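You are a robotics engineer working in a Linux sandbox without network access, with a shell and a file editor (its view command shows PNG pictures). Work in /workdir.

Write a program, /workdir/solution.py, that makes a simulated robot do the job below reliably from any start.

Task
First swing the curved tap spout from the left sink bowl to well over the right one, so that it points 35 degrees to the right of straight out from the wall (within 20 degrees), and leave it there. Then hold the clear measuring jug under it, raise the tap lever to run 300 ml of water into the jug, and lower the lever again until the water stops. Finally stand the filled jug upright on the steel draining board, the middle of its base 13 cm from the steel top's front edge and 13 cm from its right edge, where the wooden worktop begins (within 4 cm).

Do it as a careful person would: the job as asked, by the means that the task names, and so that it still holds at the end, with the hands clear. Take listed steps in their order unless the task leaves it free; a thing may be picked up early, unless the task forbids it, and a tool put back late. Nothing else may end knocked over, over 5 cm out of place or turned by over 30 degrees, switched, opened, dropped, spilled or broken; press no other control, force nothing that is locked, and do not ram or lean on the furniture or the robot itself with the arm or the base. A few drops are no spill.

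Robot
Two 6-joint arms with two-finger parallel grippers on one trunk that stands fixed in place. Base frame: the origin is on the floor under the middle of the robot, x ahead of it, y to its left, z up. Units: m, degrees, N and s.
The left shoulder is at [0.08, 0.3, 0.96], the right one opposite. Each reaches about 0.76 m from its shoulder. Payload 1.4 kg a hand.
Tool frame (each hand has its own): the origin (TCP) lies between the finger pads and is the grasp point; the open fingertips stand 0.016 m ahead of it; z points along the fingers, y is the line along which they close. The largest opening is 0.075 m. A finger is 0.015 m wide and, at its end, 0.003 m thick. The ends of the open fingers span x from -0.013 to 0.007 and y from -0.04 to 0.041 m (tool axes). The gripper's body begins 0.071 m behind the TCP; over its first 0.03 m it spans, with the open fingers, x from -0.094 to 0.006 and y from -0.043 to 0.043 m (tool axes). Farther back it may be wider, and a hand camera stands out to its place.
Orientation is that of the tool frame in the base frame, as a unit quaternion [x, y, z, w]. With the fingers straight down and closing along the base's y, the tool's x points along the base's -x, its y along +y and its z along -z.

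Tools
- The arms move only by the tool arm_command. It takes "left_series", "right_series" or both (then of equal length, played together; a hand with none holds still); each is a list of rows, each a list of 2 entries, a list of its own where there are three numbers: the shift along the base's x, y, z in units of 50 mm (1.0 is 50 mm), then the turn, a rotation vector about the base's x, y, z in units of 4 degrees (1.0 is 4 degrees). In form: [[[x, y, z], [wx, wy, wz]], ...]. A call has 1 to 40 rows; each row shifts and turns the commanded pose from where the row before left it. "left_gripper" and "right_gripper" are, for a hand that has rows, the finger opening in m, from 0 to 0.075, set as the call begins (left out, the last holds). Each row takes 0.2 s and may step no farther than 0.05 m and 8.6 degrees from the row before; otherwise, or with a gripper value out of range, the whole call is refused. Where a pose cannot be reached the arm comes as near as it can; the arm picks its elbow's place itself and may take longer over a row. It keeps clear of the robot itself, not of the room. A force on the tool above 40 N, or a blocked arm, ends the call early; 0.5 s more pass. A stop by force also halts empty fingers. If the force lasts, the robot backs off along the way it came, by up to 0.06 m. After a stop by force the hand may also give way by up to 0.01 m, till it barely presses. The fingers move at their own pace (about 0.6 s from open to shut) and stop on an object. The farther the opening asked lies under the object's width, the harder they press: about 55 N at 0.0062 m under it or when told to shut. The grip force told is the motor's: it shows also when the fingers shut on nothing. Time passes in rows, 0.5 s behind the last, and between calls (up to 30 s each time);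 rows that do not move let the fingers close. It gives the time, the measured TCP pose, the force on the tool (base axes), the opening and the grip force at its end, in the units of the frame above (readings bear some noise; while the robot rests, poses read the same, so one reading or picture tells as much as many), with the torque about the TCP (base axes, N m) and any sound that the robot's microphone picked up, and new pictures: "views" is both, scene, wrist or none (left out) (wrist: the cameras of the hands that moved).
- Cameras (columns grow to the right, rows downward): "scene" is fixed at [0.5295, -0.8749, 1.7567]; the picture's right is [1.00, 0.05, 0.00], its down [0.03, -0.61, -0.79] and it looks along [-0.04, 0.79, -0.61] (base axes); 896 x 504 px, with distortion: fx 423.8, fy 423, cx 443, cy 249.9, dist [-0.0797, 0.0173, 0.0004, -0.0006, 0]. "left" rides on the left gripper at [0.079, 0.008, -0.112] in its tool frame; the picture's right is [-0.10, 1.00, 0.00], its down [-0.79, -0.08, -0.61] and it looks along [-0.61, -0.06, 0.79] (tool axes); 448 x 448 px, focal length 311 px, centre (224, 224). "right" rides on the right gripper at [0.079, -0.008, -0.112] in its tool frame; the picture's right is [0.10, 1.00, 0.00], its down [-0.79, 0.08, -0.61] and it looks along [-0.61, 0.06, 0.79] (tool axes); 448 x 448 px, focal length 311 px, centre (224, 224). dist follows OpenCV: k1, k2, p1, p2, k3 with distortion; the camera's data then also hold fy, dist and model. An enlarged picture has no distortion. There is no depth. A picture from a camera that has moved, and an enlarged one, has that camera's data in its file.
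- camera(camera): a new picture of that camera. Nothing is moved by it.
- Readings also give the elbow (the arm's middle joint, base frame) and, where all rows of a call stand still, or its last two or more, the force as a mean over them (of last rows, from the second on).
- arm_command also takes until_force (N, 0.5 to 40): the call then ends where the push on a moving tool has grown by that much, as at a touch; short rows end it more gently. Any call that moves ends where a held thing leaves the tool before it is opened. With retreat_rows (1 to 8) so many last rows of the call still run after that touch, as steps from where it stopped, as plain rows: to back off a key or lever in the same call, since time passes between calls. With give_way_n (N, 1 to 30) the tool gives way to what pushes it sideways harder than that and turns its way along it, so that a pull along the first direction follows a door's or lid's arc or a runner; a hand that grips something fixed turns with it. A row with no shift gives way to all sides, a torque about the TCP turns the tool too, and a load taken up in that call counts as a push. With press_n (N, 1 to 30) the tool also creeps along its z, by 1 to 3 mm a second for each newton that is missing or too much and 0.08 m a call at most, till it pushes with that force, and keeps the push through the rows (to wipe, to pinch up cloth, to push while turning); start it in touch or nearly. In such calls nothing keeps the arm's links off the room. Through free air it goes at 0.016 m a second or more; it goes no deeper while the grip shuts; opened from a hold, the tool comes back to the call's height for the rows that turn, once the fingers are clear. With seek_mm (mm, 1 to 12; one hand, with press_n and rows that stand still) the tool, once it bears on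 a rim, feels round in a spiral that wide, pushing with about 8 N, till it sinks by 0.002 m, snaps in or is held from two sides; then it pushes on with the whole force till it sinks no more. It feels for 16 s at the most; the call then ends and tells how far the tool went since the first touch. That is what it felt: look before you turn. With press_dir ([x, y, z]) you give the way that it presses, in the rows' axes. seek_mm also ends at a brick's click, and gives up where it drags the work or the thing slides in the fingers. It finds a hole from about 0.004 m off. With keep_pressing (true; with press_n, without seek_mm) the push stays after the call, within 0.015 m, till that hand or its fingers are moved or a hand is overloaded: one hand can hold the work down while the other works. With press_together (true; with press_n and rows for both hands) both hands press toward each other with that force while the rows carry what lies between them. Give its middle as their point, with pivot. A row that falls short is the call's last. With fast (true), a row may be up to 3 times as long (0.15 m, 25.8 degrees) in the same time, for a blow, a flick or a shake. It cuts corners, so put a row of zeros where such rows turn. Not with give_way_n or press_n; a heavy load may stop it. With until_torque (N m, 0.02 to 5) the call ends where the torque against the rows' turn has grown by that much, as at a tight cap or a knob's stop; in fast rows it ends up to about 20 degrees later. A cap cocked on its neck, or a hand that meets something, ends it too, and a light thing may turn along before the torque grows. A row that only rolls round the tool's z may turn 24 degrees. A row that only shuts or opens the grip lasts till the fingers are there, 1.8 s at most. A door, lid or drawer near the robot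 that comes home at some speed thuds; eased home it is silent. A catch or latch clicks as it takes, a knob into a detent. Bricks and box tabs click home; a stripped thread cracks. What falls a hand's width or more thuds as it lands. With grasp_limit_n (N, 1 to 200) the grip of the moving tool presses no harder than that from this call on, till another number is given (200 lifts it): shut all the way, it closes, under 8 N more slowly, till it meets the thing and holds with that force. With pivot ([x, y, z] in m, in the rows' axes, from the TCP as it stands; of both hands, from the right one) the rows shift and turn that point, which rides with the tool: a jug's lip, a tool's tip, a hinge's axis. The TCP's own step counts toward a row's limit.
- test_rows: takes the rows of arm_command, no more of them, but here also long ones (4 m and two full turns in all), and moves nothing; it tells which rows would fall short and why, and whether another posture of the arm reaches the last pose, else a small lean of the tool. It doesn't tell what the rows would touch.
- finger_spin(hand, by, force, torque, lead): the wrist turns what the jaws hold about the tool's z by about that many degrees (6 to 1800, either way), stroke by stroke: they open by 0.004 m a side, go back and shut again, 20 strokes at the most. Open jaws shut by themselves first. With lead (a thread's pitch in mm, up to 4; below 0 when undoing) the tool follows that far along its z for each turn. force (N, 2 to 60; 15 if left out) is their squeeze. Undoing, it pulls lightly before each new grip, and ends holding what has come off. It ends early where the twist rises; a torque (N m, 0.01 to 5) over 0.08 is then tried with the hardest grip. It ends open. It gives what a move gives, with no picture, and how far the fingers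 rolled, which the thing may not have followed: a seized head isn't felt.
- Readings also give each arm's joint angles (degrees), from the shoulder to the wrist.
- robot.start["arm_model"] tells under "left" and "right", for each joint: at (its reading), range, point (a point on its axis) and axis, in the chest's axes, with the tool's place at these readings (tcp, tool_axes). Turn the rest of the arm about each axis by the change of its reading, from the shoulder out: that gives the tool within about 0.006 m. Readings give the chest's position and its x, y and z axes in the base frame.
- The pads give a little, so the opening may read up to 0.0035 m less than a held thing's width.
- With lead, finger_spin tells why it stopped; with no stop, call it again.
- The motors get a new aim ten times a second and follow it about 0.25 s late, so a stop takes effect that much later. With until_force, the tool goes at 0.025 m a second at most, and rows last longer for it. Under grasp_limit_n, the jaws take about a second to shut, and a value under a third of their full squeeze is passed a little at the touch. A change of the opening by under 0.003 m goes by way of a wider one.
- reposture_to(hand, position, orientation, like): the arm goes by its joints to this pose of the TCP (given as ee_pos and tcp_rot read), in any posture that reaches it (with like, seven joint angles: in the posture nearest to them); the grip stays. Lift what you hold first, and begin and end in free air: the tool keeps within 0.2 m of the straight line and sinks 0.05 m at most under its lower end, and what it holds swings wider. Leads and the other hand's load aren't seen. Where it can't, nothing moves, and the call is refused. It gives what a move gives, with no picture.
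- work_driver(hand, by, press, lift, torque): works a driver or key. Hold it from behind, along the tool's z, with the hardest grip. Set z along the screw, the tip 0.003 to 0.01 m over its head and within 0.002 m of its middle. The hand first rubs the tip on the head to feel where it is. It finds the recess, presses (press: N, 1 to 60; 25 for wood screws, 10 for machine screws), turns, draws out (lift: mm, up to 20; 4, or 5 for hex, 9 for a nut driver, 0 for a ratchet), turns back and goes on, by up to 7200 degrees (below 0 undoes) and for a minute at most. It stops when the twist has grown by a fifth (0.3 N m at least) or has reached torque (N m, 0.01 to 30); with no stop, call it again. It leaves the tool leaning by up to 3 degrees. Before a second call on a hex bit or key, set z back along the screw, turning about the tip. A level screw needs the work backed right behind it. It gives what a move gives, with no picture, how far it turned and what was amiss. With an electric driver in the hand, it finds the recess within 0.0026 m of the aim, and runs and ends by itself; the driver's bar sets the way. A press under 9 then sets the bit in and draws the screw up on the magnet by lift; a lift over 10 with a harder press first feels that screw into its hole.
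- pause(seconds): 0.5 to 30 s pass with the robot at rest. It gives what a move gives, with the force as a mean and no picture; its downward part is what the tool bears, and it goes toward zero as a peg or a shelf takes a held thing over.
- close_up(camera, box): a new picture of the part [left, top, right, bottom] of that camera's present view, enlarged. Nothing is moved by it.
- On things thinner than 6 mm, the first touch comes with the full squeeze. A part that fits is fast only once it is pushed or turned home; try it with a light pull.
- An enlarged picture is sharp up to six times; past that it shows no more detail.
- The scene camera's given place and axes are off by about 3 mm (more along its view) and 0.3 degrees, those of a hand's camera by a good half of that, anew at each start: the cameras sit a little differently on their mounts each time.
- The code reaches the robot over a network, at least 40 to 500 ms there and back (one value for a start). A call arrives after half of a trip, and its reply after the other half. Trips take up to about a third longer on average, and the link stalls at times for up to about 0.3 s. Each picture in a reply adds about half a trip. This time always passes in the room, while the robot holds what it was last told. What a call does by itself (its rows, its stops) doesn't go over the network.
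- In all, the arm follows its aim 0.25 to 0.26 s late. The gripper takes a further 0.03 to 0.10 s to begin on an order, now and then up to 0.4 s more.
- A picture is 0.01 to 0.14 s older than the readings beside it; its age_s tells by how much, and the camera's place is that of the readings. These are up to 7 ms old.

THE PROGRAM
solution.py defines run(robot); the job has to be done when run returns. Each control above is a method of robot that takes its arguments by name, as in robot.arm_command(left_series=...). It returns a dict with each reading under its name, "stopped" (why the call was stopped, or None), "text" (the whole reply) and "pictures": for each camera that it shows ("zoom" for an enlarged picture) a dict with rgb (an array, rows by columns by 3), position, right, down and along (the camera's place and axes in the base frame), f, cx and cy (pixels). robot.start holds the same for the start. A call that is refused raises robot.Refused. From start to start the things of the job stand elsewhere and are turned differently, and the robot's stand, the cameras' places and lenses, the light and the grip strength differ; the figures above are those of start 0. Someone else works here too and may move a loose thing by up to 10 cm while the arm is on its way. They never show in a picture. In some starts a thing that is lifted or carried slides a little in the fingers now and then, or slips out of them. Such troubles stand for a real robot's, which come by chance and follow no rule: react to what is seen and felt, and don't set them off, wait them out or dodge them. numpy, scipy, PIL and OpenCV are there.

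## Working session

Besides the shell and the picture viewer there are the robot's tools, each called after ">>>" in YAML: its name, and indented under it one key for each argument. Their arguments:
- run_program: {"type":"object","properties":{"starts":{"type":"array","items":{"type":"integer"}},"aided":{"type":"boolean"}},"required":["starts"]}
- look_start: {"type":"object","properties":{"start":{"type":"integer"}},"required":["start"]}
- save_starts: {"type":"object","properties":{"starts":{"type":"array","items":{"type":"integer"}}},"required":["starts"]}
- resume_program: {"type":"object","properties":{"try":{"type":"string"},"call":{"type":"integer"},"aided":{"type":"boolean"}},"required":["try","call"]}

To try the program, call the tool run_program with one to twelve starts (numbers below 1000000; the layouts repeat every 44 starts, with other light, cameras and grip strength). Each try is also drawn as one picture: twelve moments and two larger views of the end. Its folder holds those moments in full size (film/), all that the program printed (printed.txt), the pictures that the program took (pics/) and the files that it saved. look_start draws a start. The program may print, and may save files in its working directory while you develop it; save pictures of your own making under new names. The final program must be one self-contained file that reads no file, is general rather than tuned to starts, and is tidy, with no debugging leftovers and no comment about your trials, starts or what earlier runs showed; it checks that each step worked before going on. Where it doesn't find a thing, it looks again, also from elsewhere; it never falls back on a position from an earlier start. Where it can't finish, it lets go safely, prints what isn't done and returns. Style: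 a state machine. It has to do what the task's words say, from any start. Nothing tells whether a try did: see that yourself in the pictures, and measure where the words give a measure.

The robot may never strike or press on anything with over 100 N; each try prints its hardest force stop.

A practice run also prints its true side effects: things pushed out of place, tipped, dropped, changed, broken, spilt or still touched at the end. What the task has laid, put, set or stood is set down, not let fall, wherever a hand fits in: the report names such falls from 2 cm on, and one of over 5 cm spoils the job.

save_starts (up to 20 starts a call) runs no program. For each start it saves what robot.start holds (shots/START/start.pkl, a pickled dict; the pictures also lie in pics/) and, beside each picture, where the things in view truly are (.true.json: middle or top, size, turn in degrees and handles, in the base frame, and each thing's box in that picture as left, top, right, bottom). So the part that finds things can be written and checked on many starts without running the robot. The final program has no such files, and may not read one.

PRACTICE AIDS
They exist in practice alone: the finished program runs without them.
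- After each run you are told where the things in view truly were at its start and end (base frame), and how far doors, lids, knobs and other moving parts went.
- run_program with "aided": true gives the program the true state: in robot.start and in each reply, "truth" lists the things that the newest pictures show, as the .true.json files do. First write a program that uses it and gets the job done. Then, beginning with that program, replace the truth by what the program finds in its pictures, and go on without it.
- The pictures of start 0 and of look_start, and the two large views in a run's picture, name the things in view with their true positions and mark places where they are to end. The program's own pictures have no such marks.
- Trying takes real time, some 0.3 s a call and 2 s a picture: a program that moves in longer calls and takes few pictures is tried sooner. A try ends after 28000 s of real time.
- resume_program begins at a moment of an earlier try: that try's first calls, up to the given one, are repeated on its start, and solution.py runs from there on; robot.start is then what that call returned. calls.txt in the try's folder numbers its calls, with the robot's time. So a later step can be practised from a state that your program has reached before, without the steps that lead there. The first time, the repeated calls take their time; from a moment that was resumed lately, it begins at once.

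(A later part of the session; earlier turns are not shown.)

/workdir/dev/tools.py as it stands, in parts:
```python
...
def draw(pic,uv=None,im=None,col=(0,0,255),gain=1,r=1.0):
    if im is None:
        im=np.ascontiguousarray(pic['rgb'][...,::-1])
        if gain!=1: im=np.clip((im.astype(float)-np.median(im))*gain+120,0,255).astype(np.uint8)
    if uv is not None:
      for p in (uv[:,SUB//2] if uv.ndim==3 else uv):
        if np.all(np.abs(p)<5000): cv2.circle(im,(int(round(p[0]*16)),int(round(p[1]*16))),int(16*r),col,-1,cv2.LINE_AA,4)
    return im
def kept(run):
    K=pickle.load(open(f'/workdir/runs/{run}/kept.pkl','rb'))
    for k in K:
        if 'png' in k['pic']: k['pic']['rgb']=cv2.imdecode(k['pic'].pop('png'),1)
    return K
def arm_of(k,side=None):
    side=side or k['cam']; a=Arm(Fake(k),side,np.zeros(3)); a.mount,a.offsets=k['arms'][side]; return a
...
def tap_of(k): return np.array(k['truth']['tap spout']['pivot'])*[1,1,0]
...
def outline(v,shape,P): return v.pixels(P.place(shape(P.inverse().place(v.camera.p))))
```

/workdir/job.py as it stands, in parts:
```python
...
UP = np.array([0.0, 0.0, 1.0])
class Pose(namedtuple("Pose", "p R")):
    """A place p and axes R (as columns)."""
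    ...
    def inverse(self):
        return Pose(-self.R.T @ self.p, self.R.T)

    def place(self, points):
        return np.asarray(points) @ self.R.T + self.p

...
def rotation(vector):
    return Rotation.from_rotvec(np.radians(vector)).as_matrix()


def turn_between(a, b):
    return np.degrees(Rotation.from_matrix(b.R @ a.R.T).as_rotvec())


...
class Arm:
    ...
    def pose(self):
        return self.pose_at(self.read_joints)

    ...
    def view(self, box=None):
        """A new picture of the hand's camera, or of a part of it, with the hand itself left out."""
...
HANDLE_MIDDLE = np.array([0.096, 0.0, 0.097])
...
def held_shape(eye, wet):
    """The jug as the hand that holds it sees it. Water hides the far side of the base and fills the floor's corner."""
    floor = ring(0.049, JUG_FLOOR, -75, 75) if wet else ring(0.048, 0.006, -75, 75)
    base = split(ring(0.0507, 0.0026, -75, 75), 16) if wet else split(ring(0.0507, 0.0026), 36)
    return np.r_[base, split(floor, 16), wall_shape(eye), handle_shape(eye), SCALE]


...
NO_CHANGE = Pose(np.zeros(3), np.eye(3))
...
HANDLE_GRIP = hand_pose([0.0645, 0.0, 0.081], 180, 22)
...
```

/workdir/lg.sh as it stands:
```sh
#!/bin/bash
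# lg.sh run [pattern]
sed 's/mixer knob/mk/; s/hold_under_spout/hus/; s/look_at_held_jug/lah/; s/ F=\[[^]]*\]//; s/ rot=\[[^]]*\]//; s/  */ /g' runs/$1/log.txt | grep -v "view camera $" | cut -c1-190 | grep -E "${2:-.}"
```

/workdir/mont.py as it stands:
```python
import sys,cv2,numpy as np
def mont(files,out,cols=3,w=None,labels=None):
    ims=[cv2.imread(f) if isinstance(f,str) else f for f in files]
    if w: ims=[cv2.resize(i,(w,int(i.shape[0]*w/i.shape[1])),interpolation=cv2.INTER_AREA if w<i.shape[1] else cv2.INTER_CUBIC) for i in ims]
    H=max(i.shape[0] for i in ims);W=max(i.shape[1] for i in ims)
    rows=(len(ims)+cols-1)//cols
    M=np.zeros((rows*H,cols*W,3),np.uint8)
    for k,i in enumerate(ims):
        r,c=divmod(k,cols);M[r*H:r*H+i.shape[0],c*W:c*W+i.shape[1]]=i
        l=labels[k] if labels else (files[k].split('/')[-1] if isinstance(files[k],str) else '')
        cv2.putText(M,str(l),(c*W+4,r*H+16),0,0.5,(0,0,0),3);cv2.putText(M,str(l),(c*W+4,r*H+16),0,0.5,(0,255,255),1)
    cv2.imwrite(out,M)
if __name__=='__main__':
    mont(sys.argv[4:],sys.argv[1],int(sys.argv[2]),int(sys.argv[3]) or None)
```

```bash
cd /workdir && ./lg.sh 030_start12 ">|TRUE" | cut -c1-150 | grep -v "> look"; for s in 13 14 17 18 20; do echo == $s; ./lg.sh 030_start$s "> (see jug|water|dosed|turn|scene)"; done
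```

```text
#1 locate_sink camera TRUE jug [-0.41 -0.512] yaw 99.0 tilt 2 foot 0.896 spout -45.0
 > sink 0.37 [0.795 0.321 0.005]
#3 place_hands/look/view camera TRUE jug [-0.41 -0.512] yaw 99.0 tilt 2 foot 0.896 spout -45.0 lever 0.0
#5 place_hands/look/view camera TRUE jug [-0.41 -0.512] yaw 99.0 tilt 2 foot 0.896 spout -45.0 lever 0.0
#7 check_spout/look/view camera TRUE jug [-0.41 -0.512] yaw 99.0 tilt 2 foot 0.896 spout -45.0 lever 0.0 mk 0.0
 > spout -45.0 0.17
#9 swing_spout/look/view camera TRUE jug [-0.41 -0.512] yaw 99.0 tilt 2 foot 0.896 spout -45.0 lever 0.0 mk 0.0
#16 check_spout/look/view camera TRUE jug [-0.41 -0.512] yaw 99.0 tilt 2 foot 0.896 spout 34.3 lever 0.0 mk 0.0
 > spout 35.0 0.19
#18 seek_jug/scene_view close_up TRUE jug [-0.41 -0.512] yaw 99.0 tilt 2 foot 0.896 spout 34.3 lever 0.0 mk 0.0
 > scene jug [-0.411 -0.516 0.897]
#20 inspect_jug/see_jug/look/view camera TRUE jug [-0.41 -0.512] yaw 99.0 tilt 2 foot 0.896 spout 34.3 lever 0.0 mk 0.0
#21 inspect_jug/see_jug/view close_up TRUE jug [-0.41 -0.512] yaw 99.0 tilt 2 foot 0.896 spout 34.3 lever 0.0 mk 0.0
 > see jug 0.13 [-0.409 -0.509 0.897] 98
 > turn 65 [-0.33 -0.53 0.897] 163 dip 50
#23 turn_jug/see_jug/look/view camera TRUE jug [-0.41 -0.512] yaw 99.0 tilt 2 foot 0.896 spout 34.3 lever 0.0 mk 0.0
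#24 turn_jug/see_jug/view close_up TRUE jug [-0.41 -0.512] yaw 99.0 tilt 2 foot 0.896 spout 34.3 lever 0.0 mk 0.0
 > see jug 0.18 [-0.415 -0.512 0.899] 97
#34 inspect_jug/see_jug/look/view camera TRUE jug [-0.333 -0.537] yaw 170.0 tilt 0 foot 0.897 spout 34.3 lever 0.0 mk 0.0
#35 inspect_jug/see_jug/view close_up TRUE jug [-0.333 -0.537] yaw 170.0 tilt 0 foot 0.897 spout 34.3 lever 0.0 mk 0.0
 > see jug 0.2 [-0.333 -0.538 0.898] 170
#37 take_jug/see_jug/look/view camera TRUE jug [-0.333 -0.537] yaw 170.0 tilt 0 foot 0.897 spout 34.3 lever 0.0 mk 0.0
#38 take_jug/see_jug/view close_up TRUE jug [-0.333 -0.537] yaw 170.0 tilt 0 foot 0.897 spout 34.3 lever 0.0 mk 0.0
 > see jug 0.21 [-0.331 -0.536 0.898] 170
#41 take_jug/see_held_jug/look/view camera TRUE jug [-0.329 -0.539] yaw 170.0 tilt 0 foot 0.897 spout 34.3 lever 0.0 mk 0.0
 > seat 0.15 [-4.6 0.1 -5.6 0.2 1.2 -0.2]
#43 hus/see_held_jug/look/view camera TRUE jug [-0.331 -0.54 ] yaw 169.0 tilt 10 foot 0.892 spout 34.3 lever 0.0 mk 0.0
 > seat 0.05 [-4.1 0.2 -2.8 -0.3 1.9 0.8]
#45 hus/see_held_jug/look/view camera TRUE jug [-0.223 -0.187] yaw -140.0 tilt 11 foot 0.895 spout 34.3 lever 0.0 mk 0.0
 > seat 0.05 [-6.4 0.4 -1.9 0.8 1.6 -0.4]
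#48 hus/see_held_jug/look/view camera TRUE jug [-0.139 -0.106] yaw -138.0 tilt 9 foot 0.852 spout 34.3 lever 0.0 mk 0.0
 > seat 0.03 [-5.3 -0.6 -4.2 -0.3 2.6 0. ]
 > under [-0. 1. 1.] 0.028028428855864086
#51 grip_lever/look/view camera TRUE jug [-0.138 -0.106] yaw -138.0 tilt 9 foot 0.852 spout 34.3 lever 0.0 mk 0.0
#53 grip_lever/look/view camera TRUE jug [-0.138 -0.106] yaw -138.0 tilt 9 foot 0.852 spout 34.3 lever 0.0 mk 0.0
#55 grip_lever/look/view camera TRUE jug [-0.138 -0.106] yaw -138.0 tilt 9 foot 0.852 spout 34.3 lever 0.0 mk 0.0
 > dosed 92 1.0
#61 fill/see_water/view camera TRUE jug [-0.139 -0.108] yaw -138.0 tilt 10 foot 0.848 spout 34.3 lever -0.0 mk -0.7
 > seat 0.05 [-2.9 0.6 -5.7 0.4 -1. -0. ]
#62 fill/see_water/view close_up TRUE jug [-0.139 -0.108] yaw -138.0 tilt 10 foot 0.848 spout 34.3 lever -0.0 mk -0.7
 > seat 0.07 [-1.5 0.9 -8.7 0.2 0.3 -0.2]
 > water 176.0 0.07 expected 92
#64 fill/see_water/view camera TRUE jug [-0.139 -0.108] yaw -138.0 tilt 10 foot 0.847 spout 34.3 lever -0.0 mk -0.7
 > seat 0.05 [-1.6 0.4 -7.3 0.3 0.5 -0.4]
#65 fill/see_water/view close_up TRUE jug [-0.139 -0.108] yaw -138.0 tilt 10 foot 0.847 spout 34.3 lever -0.0 mk -0.8
 > seat 0.06 [-2. 0.5 -9.2 0.2 0.5 -0.3]
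 > water 179.0 0.06 expected 92
 > dosed 221 1.0
#68 fill/see_water/view camera TRUE jug [-0.144 -0.113] yaw -138.0 tilt 13 foot 0.822 spout 34.3 lever -0.0 mk -1.6
 > seat 0.09 [-4. 0.5 -2.8 0.1 -0. -0.2]
#69 fill/see_water/view close_up TRUE jug [-0.144 -0.113] yaw -138.0 tilt 13 foot 0.822 spout 34.3 lever -0.0 mk -1.6
 > seat 0.07 [-3.2 1. -5. -0.3 1.6 1.1]
 > water 335.0 0.29 expected 221
#71 fill/see_water/view camera TRUE jug [-0.144 -0.113] yaw -138.0 tilt 13 foot 0.821 spout 34.3 lever -0.0 mk -1.6
 > seat 0.08 [-3.5 0.5 -2.6 0. 0. -0.2]
#72 fill/see_water/view close_up TRUE jug [-0.144 -0.113] yaw -138.0 tilt 13 foot 0.821 spout 34.3 lever -0.0 mk -1.6
 > seat 0.09 [-1.7 0.5 -4.8 0.4 1.3 -0.1]
 > water 336.0 0.29 expected 221
 > dosed 297 1.0
#75 fill/see_water/view camera TRUE jug [-0.146 -0.115] yaw -138.0 tilt 14 foot 0.814 spout 34.3 lever -0.0 mk -2.3
 > seat 0.07 [-2.8 0.7 -9. -0.1 -1.4 0.3]
#76 fill/see_water/view close_up TRUE jug [-0.146 -0.115] yaw -138.0 tilt 14 foot 0.814 spout 34.3 lever -0.0 mk -2.3
 > seat 0.07 [-5.6 0.5 -9.4 0.1 -0.4 0.8]
 > water 76.0 0.38 expected 297
 > dosed 487 0.32
#79 fill/see_water/view camera TRUE jug [-0.154 -0.122] yaw -138.0 tilt 18 foot 0.786 spout 34.3 lever -0.0 mk -1.7
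 > seat 0.04 [-4.7 0.3 -7.3 0. -0.1 1.1]
#80 fill/see_water/view close_up TRUE jug [-0.154 -0.122] yaw -138.0 tilt 18 foot 0.785 spout 34.3 lever -0.0 mk -1.7
 > seat 0.06 [-4.3 0.5 -5.8 0.2 1.7 -1.2]
 > water 263.0 0.41 expected 138
 > dosed 540 0.57
#83 fill/see_water/view camera TRUE jug [-0.156 -0.124] yaw -138.0 tilt 19 foot 0.779 spout 34.3 lever -0.0 mk -2.1
 > seat 0.07 [-2.5 0.3 -5.2 0.1 -1.1 0. ]
#84 fill/see_water/view close_up TRUE jug [-0.156 -0.124] yaw -138.0 tilt 19 foot 0.778 spout 34.3 lever -0.0 mk -2.2
 > seat 0.07 [-1.9 -0. -4.3 0.5 -0.6 -0.2]
 > water 323.0 0.5 expected 293
#90 leave_lever/see_water/view camera TRUE jug [-0.157 -0.125] yaw -138.0 tilt 19 foot 0.773 spout 34.3 lever -0.0 mk -2.1
 > seat 0.07 [-4. 0.4 -4.9 -0. -0.4 -0.9]
#91 leave_lever/see_water/view close_up TRUE jug [-0.157 -0.125] yaw -138.0 tilt 19 foot 0.772 spout 34.3 lever -0.0 mk -2.1
 > seat 0.05 [-6.3 0.1 -6.9 0.4 -1.1 -0.8]
 > water 321.0 0.49 expected 323
#111 stand_jug/see_held_jug/look/view camera TRUE jug [-0.229 -0.183] yaw -138.0 tilt 37 foot 0.86 spout 34.3 lever -0.0 mk -2.1
 > seat 0.04 [-2.9 -0.3 -5.9 0.3 -0.6 -0.1]
#113 stand_jug/see_held_jug/look/view camera TRUE jug [-0.351 -0.534] yaw 173.0 tilt 34 foot 0.881 spout 34.3 lever -0.0 mk -2.1
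 > seat 0.11 [-2.6 0.2 -5.5 0.9 -0.6 -0.9]
#125 inspect_jug/see_jug/look/view camera TRUE jug [-0.342 -0.545] yaw 173.0 tilt 0 foot 0.897 spout 34.3 lever -0.0 mk -2.1
#126 inspect_jug/see_jug/view close_up TRUE jug [-0.342 -0.545] yaw 173.0 tilt 0 foot 0.897 spout 34.3 lever -0.0 mk -2.1
 > see jug 0.12 [-0.341 -0.545 0.898] 174
== 13
 > scene jug [-0.32 -0.552 0.898]
 > see jug 0.23 [-0.321 -0.551 0.9 ] 66
 > turn 70 [-0.33 -0.53 0.897] 136 dip 50
 > see jug 0.23 [-0.322 -0.548 0.899] 68
 > see jug 0.25 [-0.336 -0.531 0.899] 139
 > see jug 0.22 [-0.336 -0.53 0.899] 139
 > dosed 86 1.0
 > water 86.0 0.59 expected 86
 > dosed 215 1.0
 > water 223.0 0.49 expected 215
 > dosed 284 1.03
 > water 297.0 0.5 expected 293
 > water 296.0 0.5 expected 297
 > see jug 0.22 [-0.356 -0.547 0.897] 139
== 14
 > scene jug [-0.199 -0.507 0.897]
 > see jug 0.22 [-0.199 -0.509 0.899] 145
 > see jug 0.26 [-0.201 -0.502 0.902] 144
 > dosed 86 1.0
 > water 93.0 0.58 expected 86
 > dosed 208 1.06
 > water 214.0 0.51 expected 222
 > dosed 284 1.03
 > water 290.0 0.51 expected 292
 > dosed 296 1.02
 > water 305.0 0.5 expected 302
 > water 305.0 0.52 expected 305
 > see jug 0.22 [-0.358 -0.548 0.899] 138
== 17
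 > scene jug [-0.23 -0.546 0.898]
 > see jug 0.22 [-0.232 -0.547 0.897] 180
 > see jug 0.09 [-0.27 -0.495 0.893] 11
 > see jug 0.21 [-0.211 -0.452 0.897] 178
 > see jug 0.23 [-0.209 -0.452 0.896] 179
 > see jug 0.24 [-0.206 -0.452 0.897] 178
 > dosed 86 1.0
 > water 90.0 0.6 expected 86
 > dosed 215 1.03
 > water 228.0 0.51 expected 224
 > dosed 276 1.05
 > water 294.0 0.53 expected 292
 > water 296.0 0.53 expected 294
 > see jug 0.19 [-0.357 -0.546 0.896] 143
== 18
 > scene jug [-0.329 -0.524 0.898]
 > see jug 0.21 [-0.329 -0.525 0.898] -169
 > see jug 0.2 [-0.329 -0.524 0.898] -169
 > dosed 86 1.0
 > water 93.0 0.61 expected 86
 > dosed 208 1.06
 > water 221.0 0.52 expected 222
 > dosed 276 1.06
 > water 287.0 0.5 expected 293
 > dosed 288 1.04
 > water 304.0 0.53 expected 300
 > water 304.0 0.53 expected 304
 > see jug 0.2 [-0.355 -0.549 0.897] 140
== 20
 > scene jug [-0.27 -0.512 0.898]
 > see jug 0.24 [-0.269 -0.512 0.898] -143
 > see jug 0.21 [-0.269 -0.512 0.899] -142
 > dosed 92 1.0
 > water 95.0 0.58 expected 92
 > dosed 221 1.03
 > water 227.0 0.51 expected 227
 > dosed 289 1.02
 > water 301.0 0.44 expected 297
 > water 305.0 0.41 expected 301
 > see jug 0.2 [-0.356 -0.547 0.897] 141
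```

View /workdir/runs/030_start12/film.png

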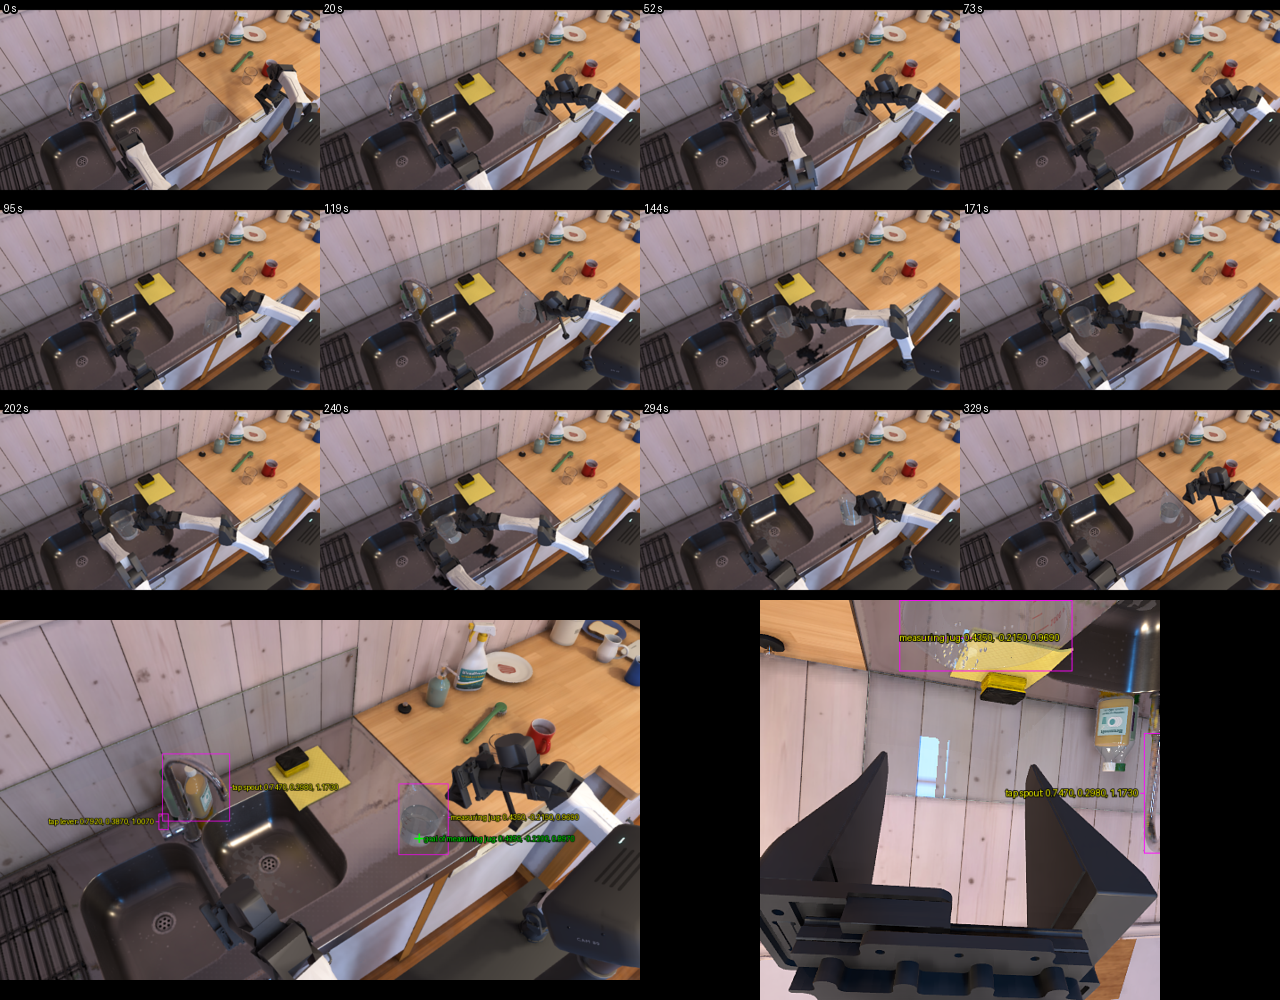

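```bash
cd /workdir && cat dev/tools.py; ./lg.sh 030_start12 | sed -n '45,75p'; ls runs/030_start12/pics | head -60
```

```text
import os; os.environ['OMP_NUM_THREADS']='1'; os.environ['OPENBLAS_NUM_THREADS']='1'
import sys; sys.path.insert(0,'/workdir')
from job import *
from mont import mont
import pickle,glob,time
from multiprocessing import Pool
cv2.setNumThreads(1)
np.set_printoptions(suppress=True,linewidth=200)
def draw(pic,uv=None,im=None,col=(0,0,255),gain=1,r=1.0):
    if im is None:
        im=np.ascontiguousarray(pic['rgb'][...,::-1])
        if gain!=1: im=np.clip((im.astype(float)-np.median(im))*gain+120,0,255).astype(np.uint8)
    if uv is not None:
      for p in (uv[:,SUB//2] if uv.ndim==3 else uv):
        if np.all(np.abs(p)<5000): cv2.circle(im,(int(round(p[0]*16)),int(round(p[1]*16))),int(16*r),col,-1,cv2.LINE_AA,4)
    return im
def kept(run):
    K=pickle.load(open(f'/workdir/runs/{run}/kept.pkl','rb'))
    for k in K:
        if 'png' in k['pic']: k['pic']['rgb']=cv2.imdecode(k['pic'].pop('png'),1)
    return K
def arm_of(k,side=None):
    side=side or k['cam']; a=Arm(Fake(k),side,np.zeros(3)); a.mount,a.offsets=k['arms'][side]; return a
class Fake:
    def __init__(s,k): s.set(k); s.arms=[]
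    def set(s,k): s.readings=k['read']; s.pic=k['pic']
    def call(s,*a,**k): return {'pictures':{'left':s.pic,'right':s.pic,'zoom':s.pic}}
def tap_of(k): return np.array(k['truth']['tap spout']['pivot'])*[1,1,0]
def jug_of(k):
    j=k['truth']['measuring jug']; return upright(np.array([*j['centre'][:2],0.897])-0.0135*heading(j['yaw'])-tap_of(k),j['yaw'])
def outline(v,shape,P): return v.pixels(P.place(shape(P.inverse().place(v.camera.p))))
#31 t=104.9 turn_jug/set_grip r at=[-0.299 -0.579 1.028] err=[ 0 -2 -1] dq=[ 0.2 -0.1 0.3 -0.4] gap=0.0446 
#32 t=108.7 turn_jug/glide r at=[-0.3 -0.58 1.11] err=[-1 -1 2] dq=[-0.6 0.5 -0.4 0.1] gap=0.0446 
#33 t=111.3 inspect_jug/swing r at=[-0.483 -0.567 1.13 ] err=[3 0 0] dq=[ 0.3 -0. -0.4 0.6] gap=0.0744 
#34 inspect_jug/see_jug/look/view camera TRUE jug [-0.333 -0.537] yaw 170.0 tilt 0 foot 0.897 spout 34.3 lever 0.0 mk 0.0
 > look right 0.26 [1. 1. 1.] [ 0.5 -0.1 0.1]
#35 inspect_jug/see_jug/view close_up TRUE jug [-0.333 -0.537] yaw 170.0 tilt 0 foot 0.897 spout 34.3 lever 0.0 mk 0.0
 > see jug 0.2 [-0.333 -0.538 0.898] 170
#36 t=118.5 take_jug/swing r at=[-0.453 -0.518 1.065] err=[-1 0 3] dq=[-0.1 -0.7 0.7 0.4] gap=0.0744 
#37 take_jug/see_jug/look/view camera TRUE jug [-0.333 -0.537] yaw 170.0 tilt 0 foot 0.897 spout 34.3 lever 0.0 mk 0.0
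 > look right 0.27 [ 3. -1. -0.] [-0.5 0.2 0.1]
#38 take_jug/see_jug/view close_up TRUE jug [-0.333 -0.537] yaw 170.0 tilt 0 foot 0.897 spout 34.3 lever 0.0 mk 0.0
 > see jug 0.21 [-0.331 -0.536 0.898] 170
#39 t=129.5 take_jug/glide r at=[-0.395 -0.524 0.981] err=[0 1 3] dq=[-0.3 -0.5 0.8 0.3] gap=0.0744 
#40 t=131.2 take_jug/set_grip r at=[-0.395 -0.524 0.98 ] err=[0 0 2] dq=[-0.2 -0.4 0.6 0.3] gap=0.0183 
#41 take_jug/see_held_jug/look/view camera TRUE jug [-0.329 -0.539] yaw 170.0 tilt 0 foot 0.897 spout 34.3 lever 0.0 mk 0.0
 > look right 0.29 [-0. -0. 1.] [-0.1 -0. 0.3]
 > seat 0.15 [-4.6 0.1 -5.6 0.2 1.2 -0.2]
#42 t=135.8 take_jug/carry/glide r at=[-0.392 -0.525 1.016] err=[ -4 -2 -15] dq=[0.4 1.2 1.1 0.9] gap=0.0191 
#43 hus/see_held_jug/look/view camera TRUE jug [-0.331 -0.54 ] yaw 169.0 tilt 10 foot 0.892 spout 34.3 lever 0.0 mk 0.0
 > look right 0.28 [-0. 0. -0.] [-0.1 0.1 0.3]
 > seat 0.05 [-4.1 0.2 -2.8 -0.3 1.9 0.8]
#44 t=143.6 hus/carry/glide r at=[-0.274 -0.223 1.024] err=[ -3 -6 -18] dq=[ 0. 1.2 2. -0.1] gap=0.019 
#45 hus/see_held_jug/look/view camera TRUE jug [-0.223 -0.187] yaw -140.0 tilt 11 foot 0.895 spout 34.3 lever 0.0 mk 0.0
 > look right 0.17 [-2. -3. -5.] [-0.6 0.7 -0.2]
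 > seat 0.05 [-6.4 0.4 -1.9 0.8 1.6 -0.4]
#46 t=151.2 hus/carry/glide r at=[-0.189 -0.149 0.982] err=[ -4 -3 -20] dq=[0.1 1.3 1.8 0. ] gap=0.019 
#47 t=152.4 hus/carry/settle r at=[-0.189 -0.15 0.975] err=[ -4 -2 -17] dq=[0.2 0.9 2. 0. ] gap=0.0191 
#48 hus/see_held_jug/look/view camera TRUE jug [-0.139 -0.106] yaw -138.0 tilt 9 foot 0.852 spout 34.3 lever 0.0 mk 0.0
 > look right 0.17 [-0. -0. -1.] [-0.2 0.1 0.1]
 > seat 0.03 [-5.3 -0.6 -4.2 -0.3 2.6 0. ]
 > under [-0. 1. 1.] 0.028028428855864086
000_left.json
000_left.png
000_right.json
000_right.png
000_scene.json
000_scene.png
001_scene.json
001_scene.png
004_left.json
004_left.png
007_right.json
007_right.png
010_left.json
010_left.png
012_left.json
012_left.png
022_left.json
022_left.png
025_zoom.json
025_zoom.png
028_right.json
028_right.png
029_zoom.json
029_zoom.png
032_right.json
032_right.png
033_zoom.json
033_zoom.png
047_right.json
047_right.png
048_zoom.json
048_zoom.png
051_right.json
051_right.png
052_zoom.json
052_zoom.png
056_right.json
056_right.png
058_right.json
058_right.png
061_right.json
061_right.png
065_right.json
065_right.png
068_left.json
068_left.png
071_left.json
071_left.png
073_left.json
073_left.png
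080_right.json
080_right.png
081_zoom.json
081_zoom.png
084_right.json
084_right.png
085_zoom.json
085_zoom.png
089_right.json
089_right.png
```

```bash
cd /workdir && cat dev/mont.py; cat > t43.py <<'EOF'
import sys; sys.path.insert(0,'dev')
from tools import *
run=sys.argv[1]; ns=[int(a) for a in sys.argv[2:]]
K={k['n']:k for k in kept(run)}
ims=[]
for n in ns:
    k=K[n]; a=arm_of(k); v=a.view([0]*4 if k['zoom'] else None)
    im=draw(k['pic'],outline(v,lambda e:held_shape(e,False),a.pose@k['held']) if k['held'] is not None else None,r=0.8)
    im=cv2.resize(im,(448,448)); cv2.putText(im,str(n),(5,20),0,.6,(0,255,255),2); ims.append(im)
    j=k['truth']['measuring jug']; print(n,{a:b for a,b in j.items() if a not in('box','name','handles')}, k['read']['right_finger_force'],k['read']['right_finger_gap'])
while len(ims)%3: ims.append(0*ims[0])
cv2.imwrite('v/a.png',np.vstack([np.hstack(ims[i:i+3]) for i in range(0,len(ims),3)]))
EOF
python3 t43.py 030_start12 41 43 48 75 90 111
```

```text
41 {'centre': [0.448, -0.209, 0.969], 'size': [0.173, 0.12, 0.145], 'yaw': 170.0, 'tilt': 0, 'foot_top_z': [0.897, 1.042]} 51.6 0.0183
43 {'centre': [0.446, -0.209, 0.98], 'size': [0.173, 0.12, 0.145], 'yaw': 169.0, 'tilt': 10, 'foot_top_z': [0.892, 1.068]} 52.3 0.0191
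48 {'centre': [0.641, 0.213, 0.937], 'size': [0.173, 0.12, 0.145], 'yaw': -138.0, 'tilt': 9, 'foot_top_z': [0.852, 1.023]} 52.1 0.0191
75 {'centre': [0.634, 0.204, 0.906], 'size': [0.173, 0.12, 0.145], 'yaw': -138.0, 'tilt': 14, 'foot_top_z': [0.814, 0.997]} 51.7 0.0192
90 {'centre': [0.623, 0.194, 0.87], 'size': [0.173, 0.12, 0.145], 'yaw': -138.0, 'tilt': 19, 'foot_top_z': [0.773, 0.967]} 51.5 0.0193
111 {'centre': [0.551, 0.136, 0.97], 'size': [0.173, 0.12, 0.145], 'yaw': -138.0, 'tilt': 37, 'foot_top_z': [0.86, 1.08]} 52.0 0.0196cat: dev/mont.py: No such file or directory
```

View /workdir/v/a.png

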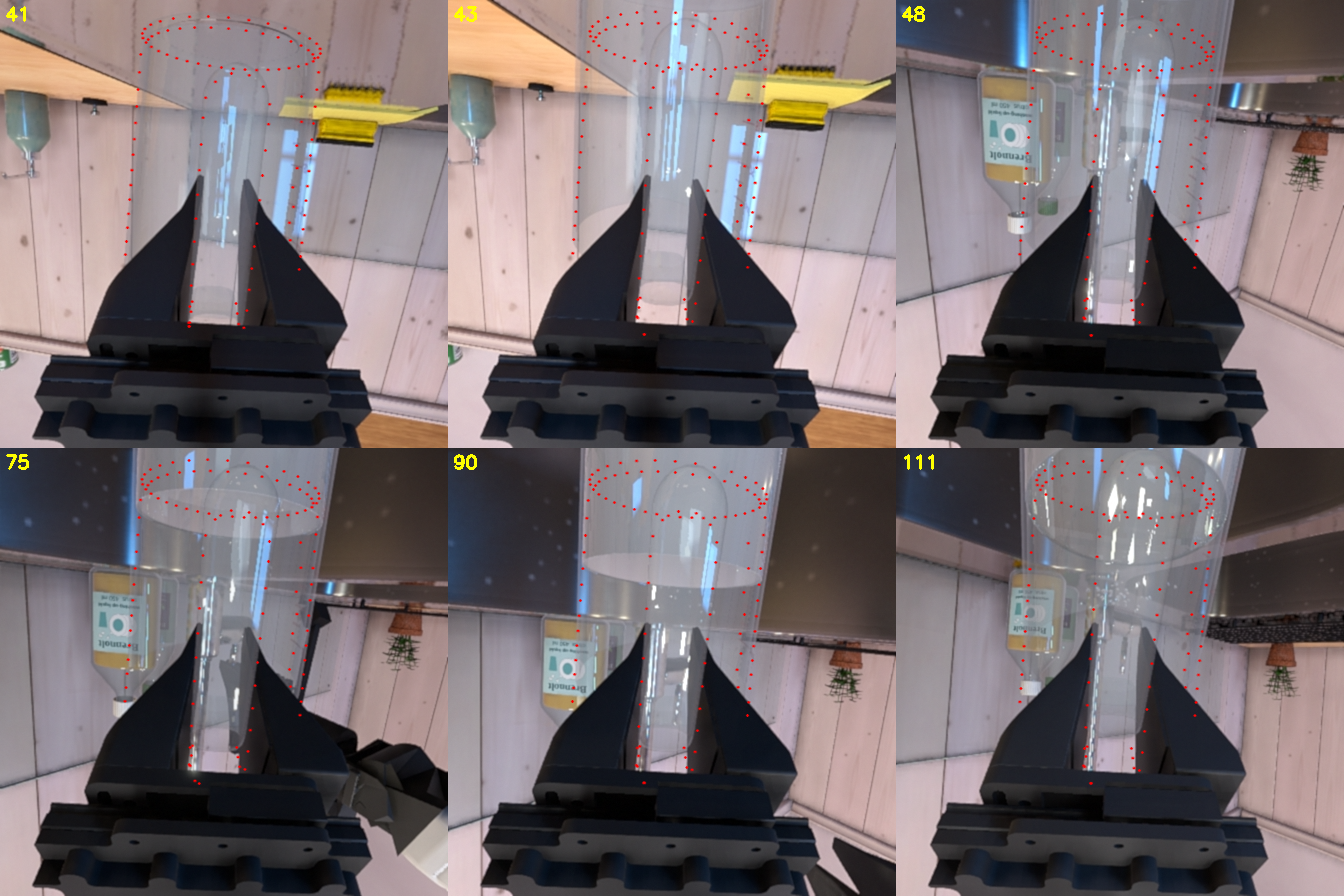

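```bash
cd /workdir && cat > t44.py <<'EOF'
# true seat of the held jug over time (tilt assumed away from handle)
import sys; sys.path.insert(0,'dev')
from tools import *
def true_seat(k):
    a=arm_of(k,'right'); j=k['truth']['measuring jug']; G=a.pose@HANDLE_GRIP.inverse(); best=None
    for sg in 1,-1:
        R=rotation(j['yaw']*UP)@rotation([0,-sg*j['tilt'],0]); c=np.array(j['centre'])-tap_of(k)
        J=Pose(c-R@[0.0135,0,0.0722],R); off=G.inverse()@J
        s=np.r_[1000*(off.place(HANDLE_MIDDLE)-HANDLE_MIDDLE),turn_between(NO_CHANGE,off)]
        if best is None or abs(s[0])+abs(s[4])/3<abs(best[0])+abs(best[4])/3: best=s
    return best
if __name__=='__main__':
  for run in sys.argv[1:]:
    print(run)
    for k in kept(run):
        if k['held'] is not None and k['cam']=='right' and not k['zoom'] and 'measuring jug' in k['truth']:
            print(k['n'],k['tag'][:22].ljust(22),'true',true_seat(k).round(),'had',(k['seat']*[1e3,1e3,1e3,1,1,1]).round(),k['read']['right_finger_gap'],k['truth']['measuring jug']['tilt'])
EOF
python3 t44.py 030_start12 030_start13 030_start20; ./lg.sh 030_start12 | tail -42
```

```text
030_start12
41 take_jug/see_held_jug/ true [-3.  4. -2.  0.  0.  0.] had [-4.  0. -2.  0.  0.  0.] 0.0183 0
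43 hold_under_spout/see_h true [ -4.   2. -14.   0.  -9.  -1.] had [-5.  0. -6.  0.  1. -0.] 0.0191 10
45 hold_under_spout/see_h true [ -4.   4. -17.   0. -11.  -1.] had [-5.  0. -6.  0.  1. -0.] 0.019 11
48 hold_under_spout/see_h true [  2.   1. -40.   0.   6.   0.] had [-5.  0. -6.  0.  1. -0.] 0.0191 9
61 fill/see_water/view    true [  2.   2. -41.   0.   8.   0.] had [-5.  0. -6.  0.  1. -0.] 0.0189 10
64 fill/see_water/view    true [  2.   2. -41.   0.   8.   0.] had [-5.  0. -6.  0.  1. -0.] 0.0189 10
68 fill/see_water/view    true [  2.   2. -51.  -0.  14.   0.] had [-5.  0. -6.  0.  1. -0.] 0.0189 13
71 fill/see_water/view    true [  2.   2. -52.  -0.  14.   0.] had [-5.  0. -6.  0.  1. -0.] 0.019 13
75 fill/see_water/view    true [  3.   2. -55.  -0.  16.   0.] had [-5.  0. -6.  0.  1. -0.] 0.0192 14
79 fill/see_water/view    true [  3.   2. -68.  -0.  24.   0.] had [-5.  0. -6.  0.  1. -0.] 0.0193 18
83 fill/see_water/view    true [  2.   2. -71.  -0.  25.   0.] had [-5.  0. -6.  0.  1. -0.] 0.0193 19
90 leave_lever/see_water/ true [  2.   2. -72.  -0.  26.   0.] had [-5.  0. -6.  0.  1. -0.] 0.0193 19
111 stand_jug/see_held_jug true [ -9.   1. -18.   0. -22.   0.] had [-5.  0. -6.  0.  1. -0.] 0.0196 37
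113 stand_jug/see_held_jug true [ -2.  -3. -12.   3. -21.   1.] had [-5.  0. -6.  0.  1. -0.] 0.0196 34
030_start13
42 take_jug/see_held_jug/ true [-6. -0. -2.  0. -0.  1.] had [-4.  0. -2.  0. -0.  0.] 0.0184 0
44 hold_under_spout/see_h true [-4.  0. -6. -0.  2.  1.] had [-5.  0. -4.  0.  1.  1.] 0.0183 1
46 hold_under_spout/see_h true [-3.  2. -8.  1.  3.  1.] had [-5.  1. -4.  0.  1.  1.] 0.0183 2
49 hold_under_spout/see_h true [-3. -3. -9. -0.  3.  1.] had [-5.  1. -5. -0.  1.  1.] 0.0183 2
62 fill/see_water/view    true [-4. -0. -8. -0.  4.  1.] had [-5. -0. -5. -0.  1.  0.] 0.0183 2
66 fill/see_water/view    true [-4. -0. -3. -0.  0.  1.] had [-6.  0. -4.  0.  1.  1.] 0.0184 4
70 fill/see_water/view    true [-5.  0. -3. -0. -0.  1.] had [-5.  0. -4.  0.  1.  1.] 0.0184 6
77 leave_lever/see_water/ true [-6. -0. -3. -0. -1.  1.] had [-6.  0. -4.  0.  0.  1.] 0.0184 7
82 stand_jug/see_held_jug true [-6.  1. -2. -0. -1.  1.] had [-7.  0. -4.  0.  0.  1.] 0.0184 10
84 stand_jug/see_held_jug true [-9. -2.  1.  0. -5.  1.] had [-6. -0. -4. -0.  0.  1.] 0.0187 15
030_start20
27 take_jug/see_held_jug/ true [-7.  2.  4.  0.  1. -2.] had [-4.  0.  3.  0.  1.  0.] 0.0183 0
29 hold_under_spout/see_h true [-6.  1. -0.  2.  3. -2.] had [-6.  0.  3.  1.  2. -1.] 0.0183 2
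31 hold_under_spout/see_h true [-4. -1. -0. -0.  3. -1.] had [-7.  0.  2.  0.  2. -2.] 0.0183 2
34 hold_under_spout/see_h true [-7. -5. -2.  1.  4. -1.] had [-7. -0.  0.  1.  3. -1.] 0.0183 2
47 fill/see_water/view    true [-5. -2. -7.  1.  7. -1.] had [-8. -0.  1.  0.  2. -2.] 0.0182 4
51 fill/see_water/view    true [ -3.  -2. -35.   1.  18.  -1.] had [-8.  0.  3.  0.  0. -1.] 0.0186 13
55 fill/see_water/view    true [ -3.  -2. -40.   1.  21.  -1.] had [-10.  -0.   3.   0.  -8.  -1.] 0.0185 15
62 leave_lever/see_water/ true [ -3.  -1. -44.   1.  23.  -1.] had [-10.  -0.   3.   0.  -8.  -1.] 0.0185 16
67 stand_jug/see_held_jug true [ -2.   0. -30.   1.  14.  -1.] had [-12.   0.   4.   0.  -9.  -1.] 0.0185 12
69 stand_jug/see_held_jug true [ -3.  -4. -28.   1.  14.   0.] had [-12.   0.   3.   0.  -9.  -1.] 0.0185 12
#93 t=250.3 leave_spout/swing r at=[-0.281 -0.23 0.955] err=[ -26 -26 -145] dq=[ 7. 4.3 13.2 0.3] gap=0.0193 stopped in row 16 (right hand): the arm was blocked; the commanded pose is now th
#94 t=251.4 leave_spout/swing l at=[-0.405 0.027 1.161] err=[ 1 0 -2] dq=[0.2 0.1 0. 0.1] gap=0.05 
#95 t=254.9 leave_spout/swing r at=[-0.277 -0.226 0.973] err=[ -21 -22 -126] dq=[ 7.4 0.3 14.5 0.2] gap=0.0192 stopped in row 11 (right hand): the arm was blocked; the commanded pose is now 
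#96 t=256.1 leave_spout/swing l at=[-0.405 0.026 1.161] err=[ 0 0 -2] dq=[0.2 0.1 0. 0.1] gap=0.05 
#97 t=258.7 leave_spout/swing r at=[-0.255 -0.207 1.021] err=[ -2 -5 -75] dq=[ 4.9 0.5 5.4 -0.2] gap=0.0196 
#98 t=260.4 leave_spout/carry/glide r at=[-0.254 -0.205 1.023] err=[ -1 -3 -76] dq=[ 5.3 -0.2 5.7 -0.1] gap=0.0196 
#99 t=262.2 leave_spout/carry/settle r at=[-0.278 -0.225 0.989] err=[ -14 -15 -128] dq=[ 7.8 1.1 12.2 -0.1] gap=0.0196 stopped in row 3 (right hand): the arm was blocked; the commanded pose 
#100 t=263.4 leave_spout/swing l at=[-0.405 0.026 1.161] err=[ 1 0 -1] dq=[ 0.1 0.1 -0.1 0.2] gap=0.05 
#101 t=266.2 leave_spout/swing r at=[-0.276 -0.223 0.974] err=[ -21 -20 -129] dq=[ 6.7 2.2 12.9 -0.1] gap=0.0196 stopped in row 8 (right hand): the arm was blocked; the commanded pose is now
#102 t=267.4 leave_spout/swing l at=[-0.405 0.027 1.162] err=[ 0 0 -1] dq=[ 0.1 0.1 -0. 0. ] gap=0.05 
#103 t=270.4 leave_spout/swing r at=[-0.258 -0.208 1.016] err=[ -5 -7 -83] dq=[ 4.8 1.2 6.5 -0.5] gap=0.0196 
#104 t=272.6 leave_spout/carry/glide r at=[-0.276 -0.224 0.97 ] err=[ -21 -21 -132] dq=[ 6.9 2.6 12.9 -0.2] gap=0.0196 stopped in row 2 (right hand): the arm was blocked; the commanded pose 
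#105 t=273.8 leave_spout/swing l at=[-0.405 0.026 1.162] err=[ 1 0 -1] dq=[ 0.1 -0. 0. 0.1] gap=0.05 
#106 t=277.0 leave_spout/swing r at=[-0.274 -0.222 0.977] err=[ -19 -19 -125] dq=[ 5.8 3.9 11. 0. ] gap=0.0196 stopped in row 9 (right hand): the arm was blocked; the commanded pose is now t
#107 t=278.2 leave_spout/swing l at=[-0.405 0.027 1.162] err=[ 0 1 -1] dq=[ 0.2 -0. 0. -0. ] gap=0.05 
#108 t=280.6 leave_spout/swing r at=[-0.257 -0.209 1.019] err=[ -4 -8 -80] dq=[ 4.5 1.4 6.2 -0.2] gap=0.0196 
#109 t=282.4 leave_spout/carry/glide r at=[-0.258 -0.208 1.019] err=[ -5 -7 -80] dq=[ 4.7 1. 6.5 -0.2] gap=0.0196 
#110 t=283.8 leave_spout/carry/settle r at=[-0.261 -0.21 1.035] err=[ -2 -5 -85] dq=[ 5.1 1.1 6.6 -0.4] gap=0.0196 
#111 stand_jug/see_held_jug/look/view camera TRUE jug [-0.229 -0.183] yaw -138.0 tilt 37 foot 0.86 spout 34.3 lever -0.0 mk -2.1
 > look right 0.17 [ 1. -1. -2.] [-0.3 0.2 -0.1]
 > seat 0.04 [-2.9 -0.3 -5.9 0.3 -0.6 -0.1]
#112 t=293.8 stand_jug/carry/glide r at=[-0.391 -0.533 1.048] err=[ -6 5 -30] dq=[2.1 1.2 2.7 2.4] gap=0.0196 
#113 stand_jug/see_held_jug/look/view camera TRUE jug [-0.351 -0.534] yaw 173.0 tilt 34 foot 0.881 spout 34.3 lever -0.0 mk -2.1
 > look right 0.28 [-1. 2. 2.] [ 0.6 -0.7 0.2]
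 > seat 0.11 [-2.6 0.2 -5.5 0.9 -0.6 -0.9]
#114 t=299.9 stand_jug/carry/glide r at=[-0.409 -0.532 1.031] err=[ 1 0 -9] dq=[1.2 0. 0.9 0.7] gap=0.0196 
#115 t=301.4 stand_jug/carry/settle r at=[-0.412 -0.531 1.028] err=[10 3 17] dq=[ 0.8 -1. -4.2 -0.8] gap=0.0196 
#116 t=302.9 stand_jug/carry/settle r at=[-0.42 -0.532 1.011] err=[14 7 25] dq=[ 0.2 -0.8 -6.5 -0.6] gap=0.0197 
#117 t=304.1 stand_jug/carry/settle r at=[-0.42 -0.532 1.011] err=[18 12 32] dq=[-0.3 -0.8 -8.3 -0.6] gap=0.0197 
#118 t=308.9 stand_jug/glide r at=[-0.412 -0.533 1.006] err=[10 2 24] dq=[-0.2 -1.1 -4.4 -1.4] gap=0.0197 
#119 t=310.6 stand_jug/settle r at=[-0.414 -0.531 1.003] err=[20 7 44] dq=[-0.8 -1.8 -8.5 -2.6] gap=0.0197 
#120 t=312.0 stand_jug/settle r at=[-0.417 -0.53 0.998] err=[29 15 58] dq=[ -1.1 -2.5 -11.3 -2.9] gap=0.0197 
#121 t=313.3 stand_jug/settle r at=[-0.418 -0.53 0.994] err=[36 22 67] dq=[ -1.3 -3.2 -13.2 -2.5] gap=0.0198 
#122 t=315.0 let_go/set_grip r at=[-0.453 -0.554 0.93 ] err=[ 4 0 -1] dq=[ 1.2 0.2 -2. -0.7] gap=0.075 
#123 t=319.9 let_go/glide r at=[-0.464 -0.519 1.059] err=[ 1 -1 -3] dq=[-0.1 1. -1. -0.5] gap=0.075 
#124 t=322.2 inspect_jug/swing r at=[-0.498 -0.574 1.125] err=[ 4 1 -5] dq=[ 0.2 1.3 -1.3 -0.5] gap=0.075 
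#125 inspect_jug/see_jug/look/view camera TRUE jug [-0.342 -0.545] yaw 173.0 tilt 0 foot 0.897 spout 34.3 lever -0.0 mk -2.1
 > look right 0.25 [0. 1. 1.] [ 0.4 -0.6 -0.3]
#126 inspect_jug/see_jug/view close_up TRUE jug [-0.342 -0.545] yaw 173.0 tilt 0 foot 0.897 spout 34.3 lever -0.0 mk -2.1
 > see jug 0.12 [-0.341 -0.545 0.898] 174
#127 t=329.1 clear_hands/swing r at=[-0.405 -0.568 1.155] err=[-1 2 -3] dq=[-0.3 0.9 -0.5 -0.5] gap=0.075 
real 709 cpu 99
```

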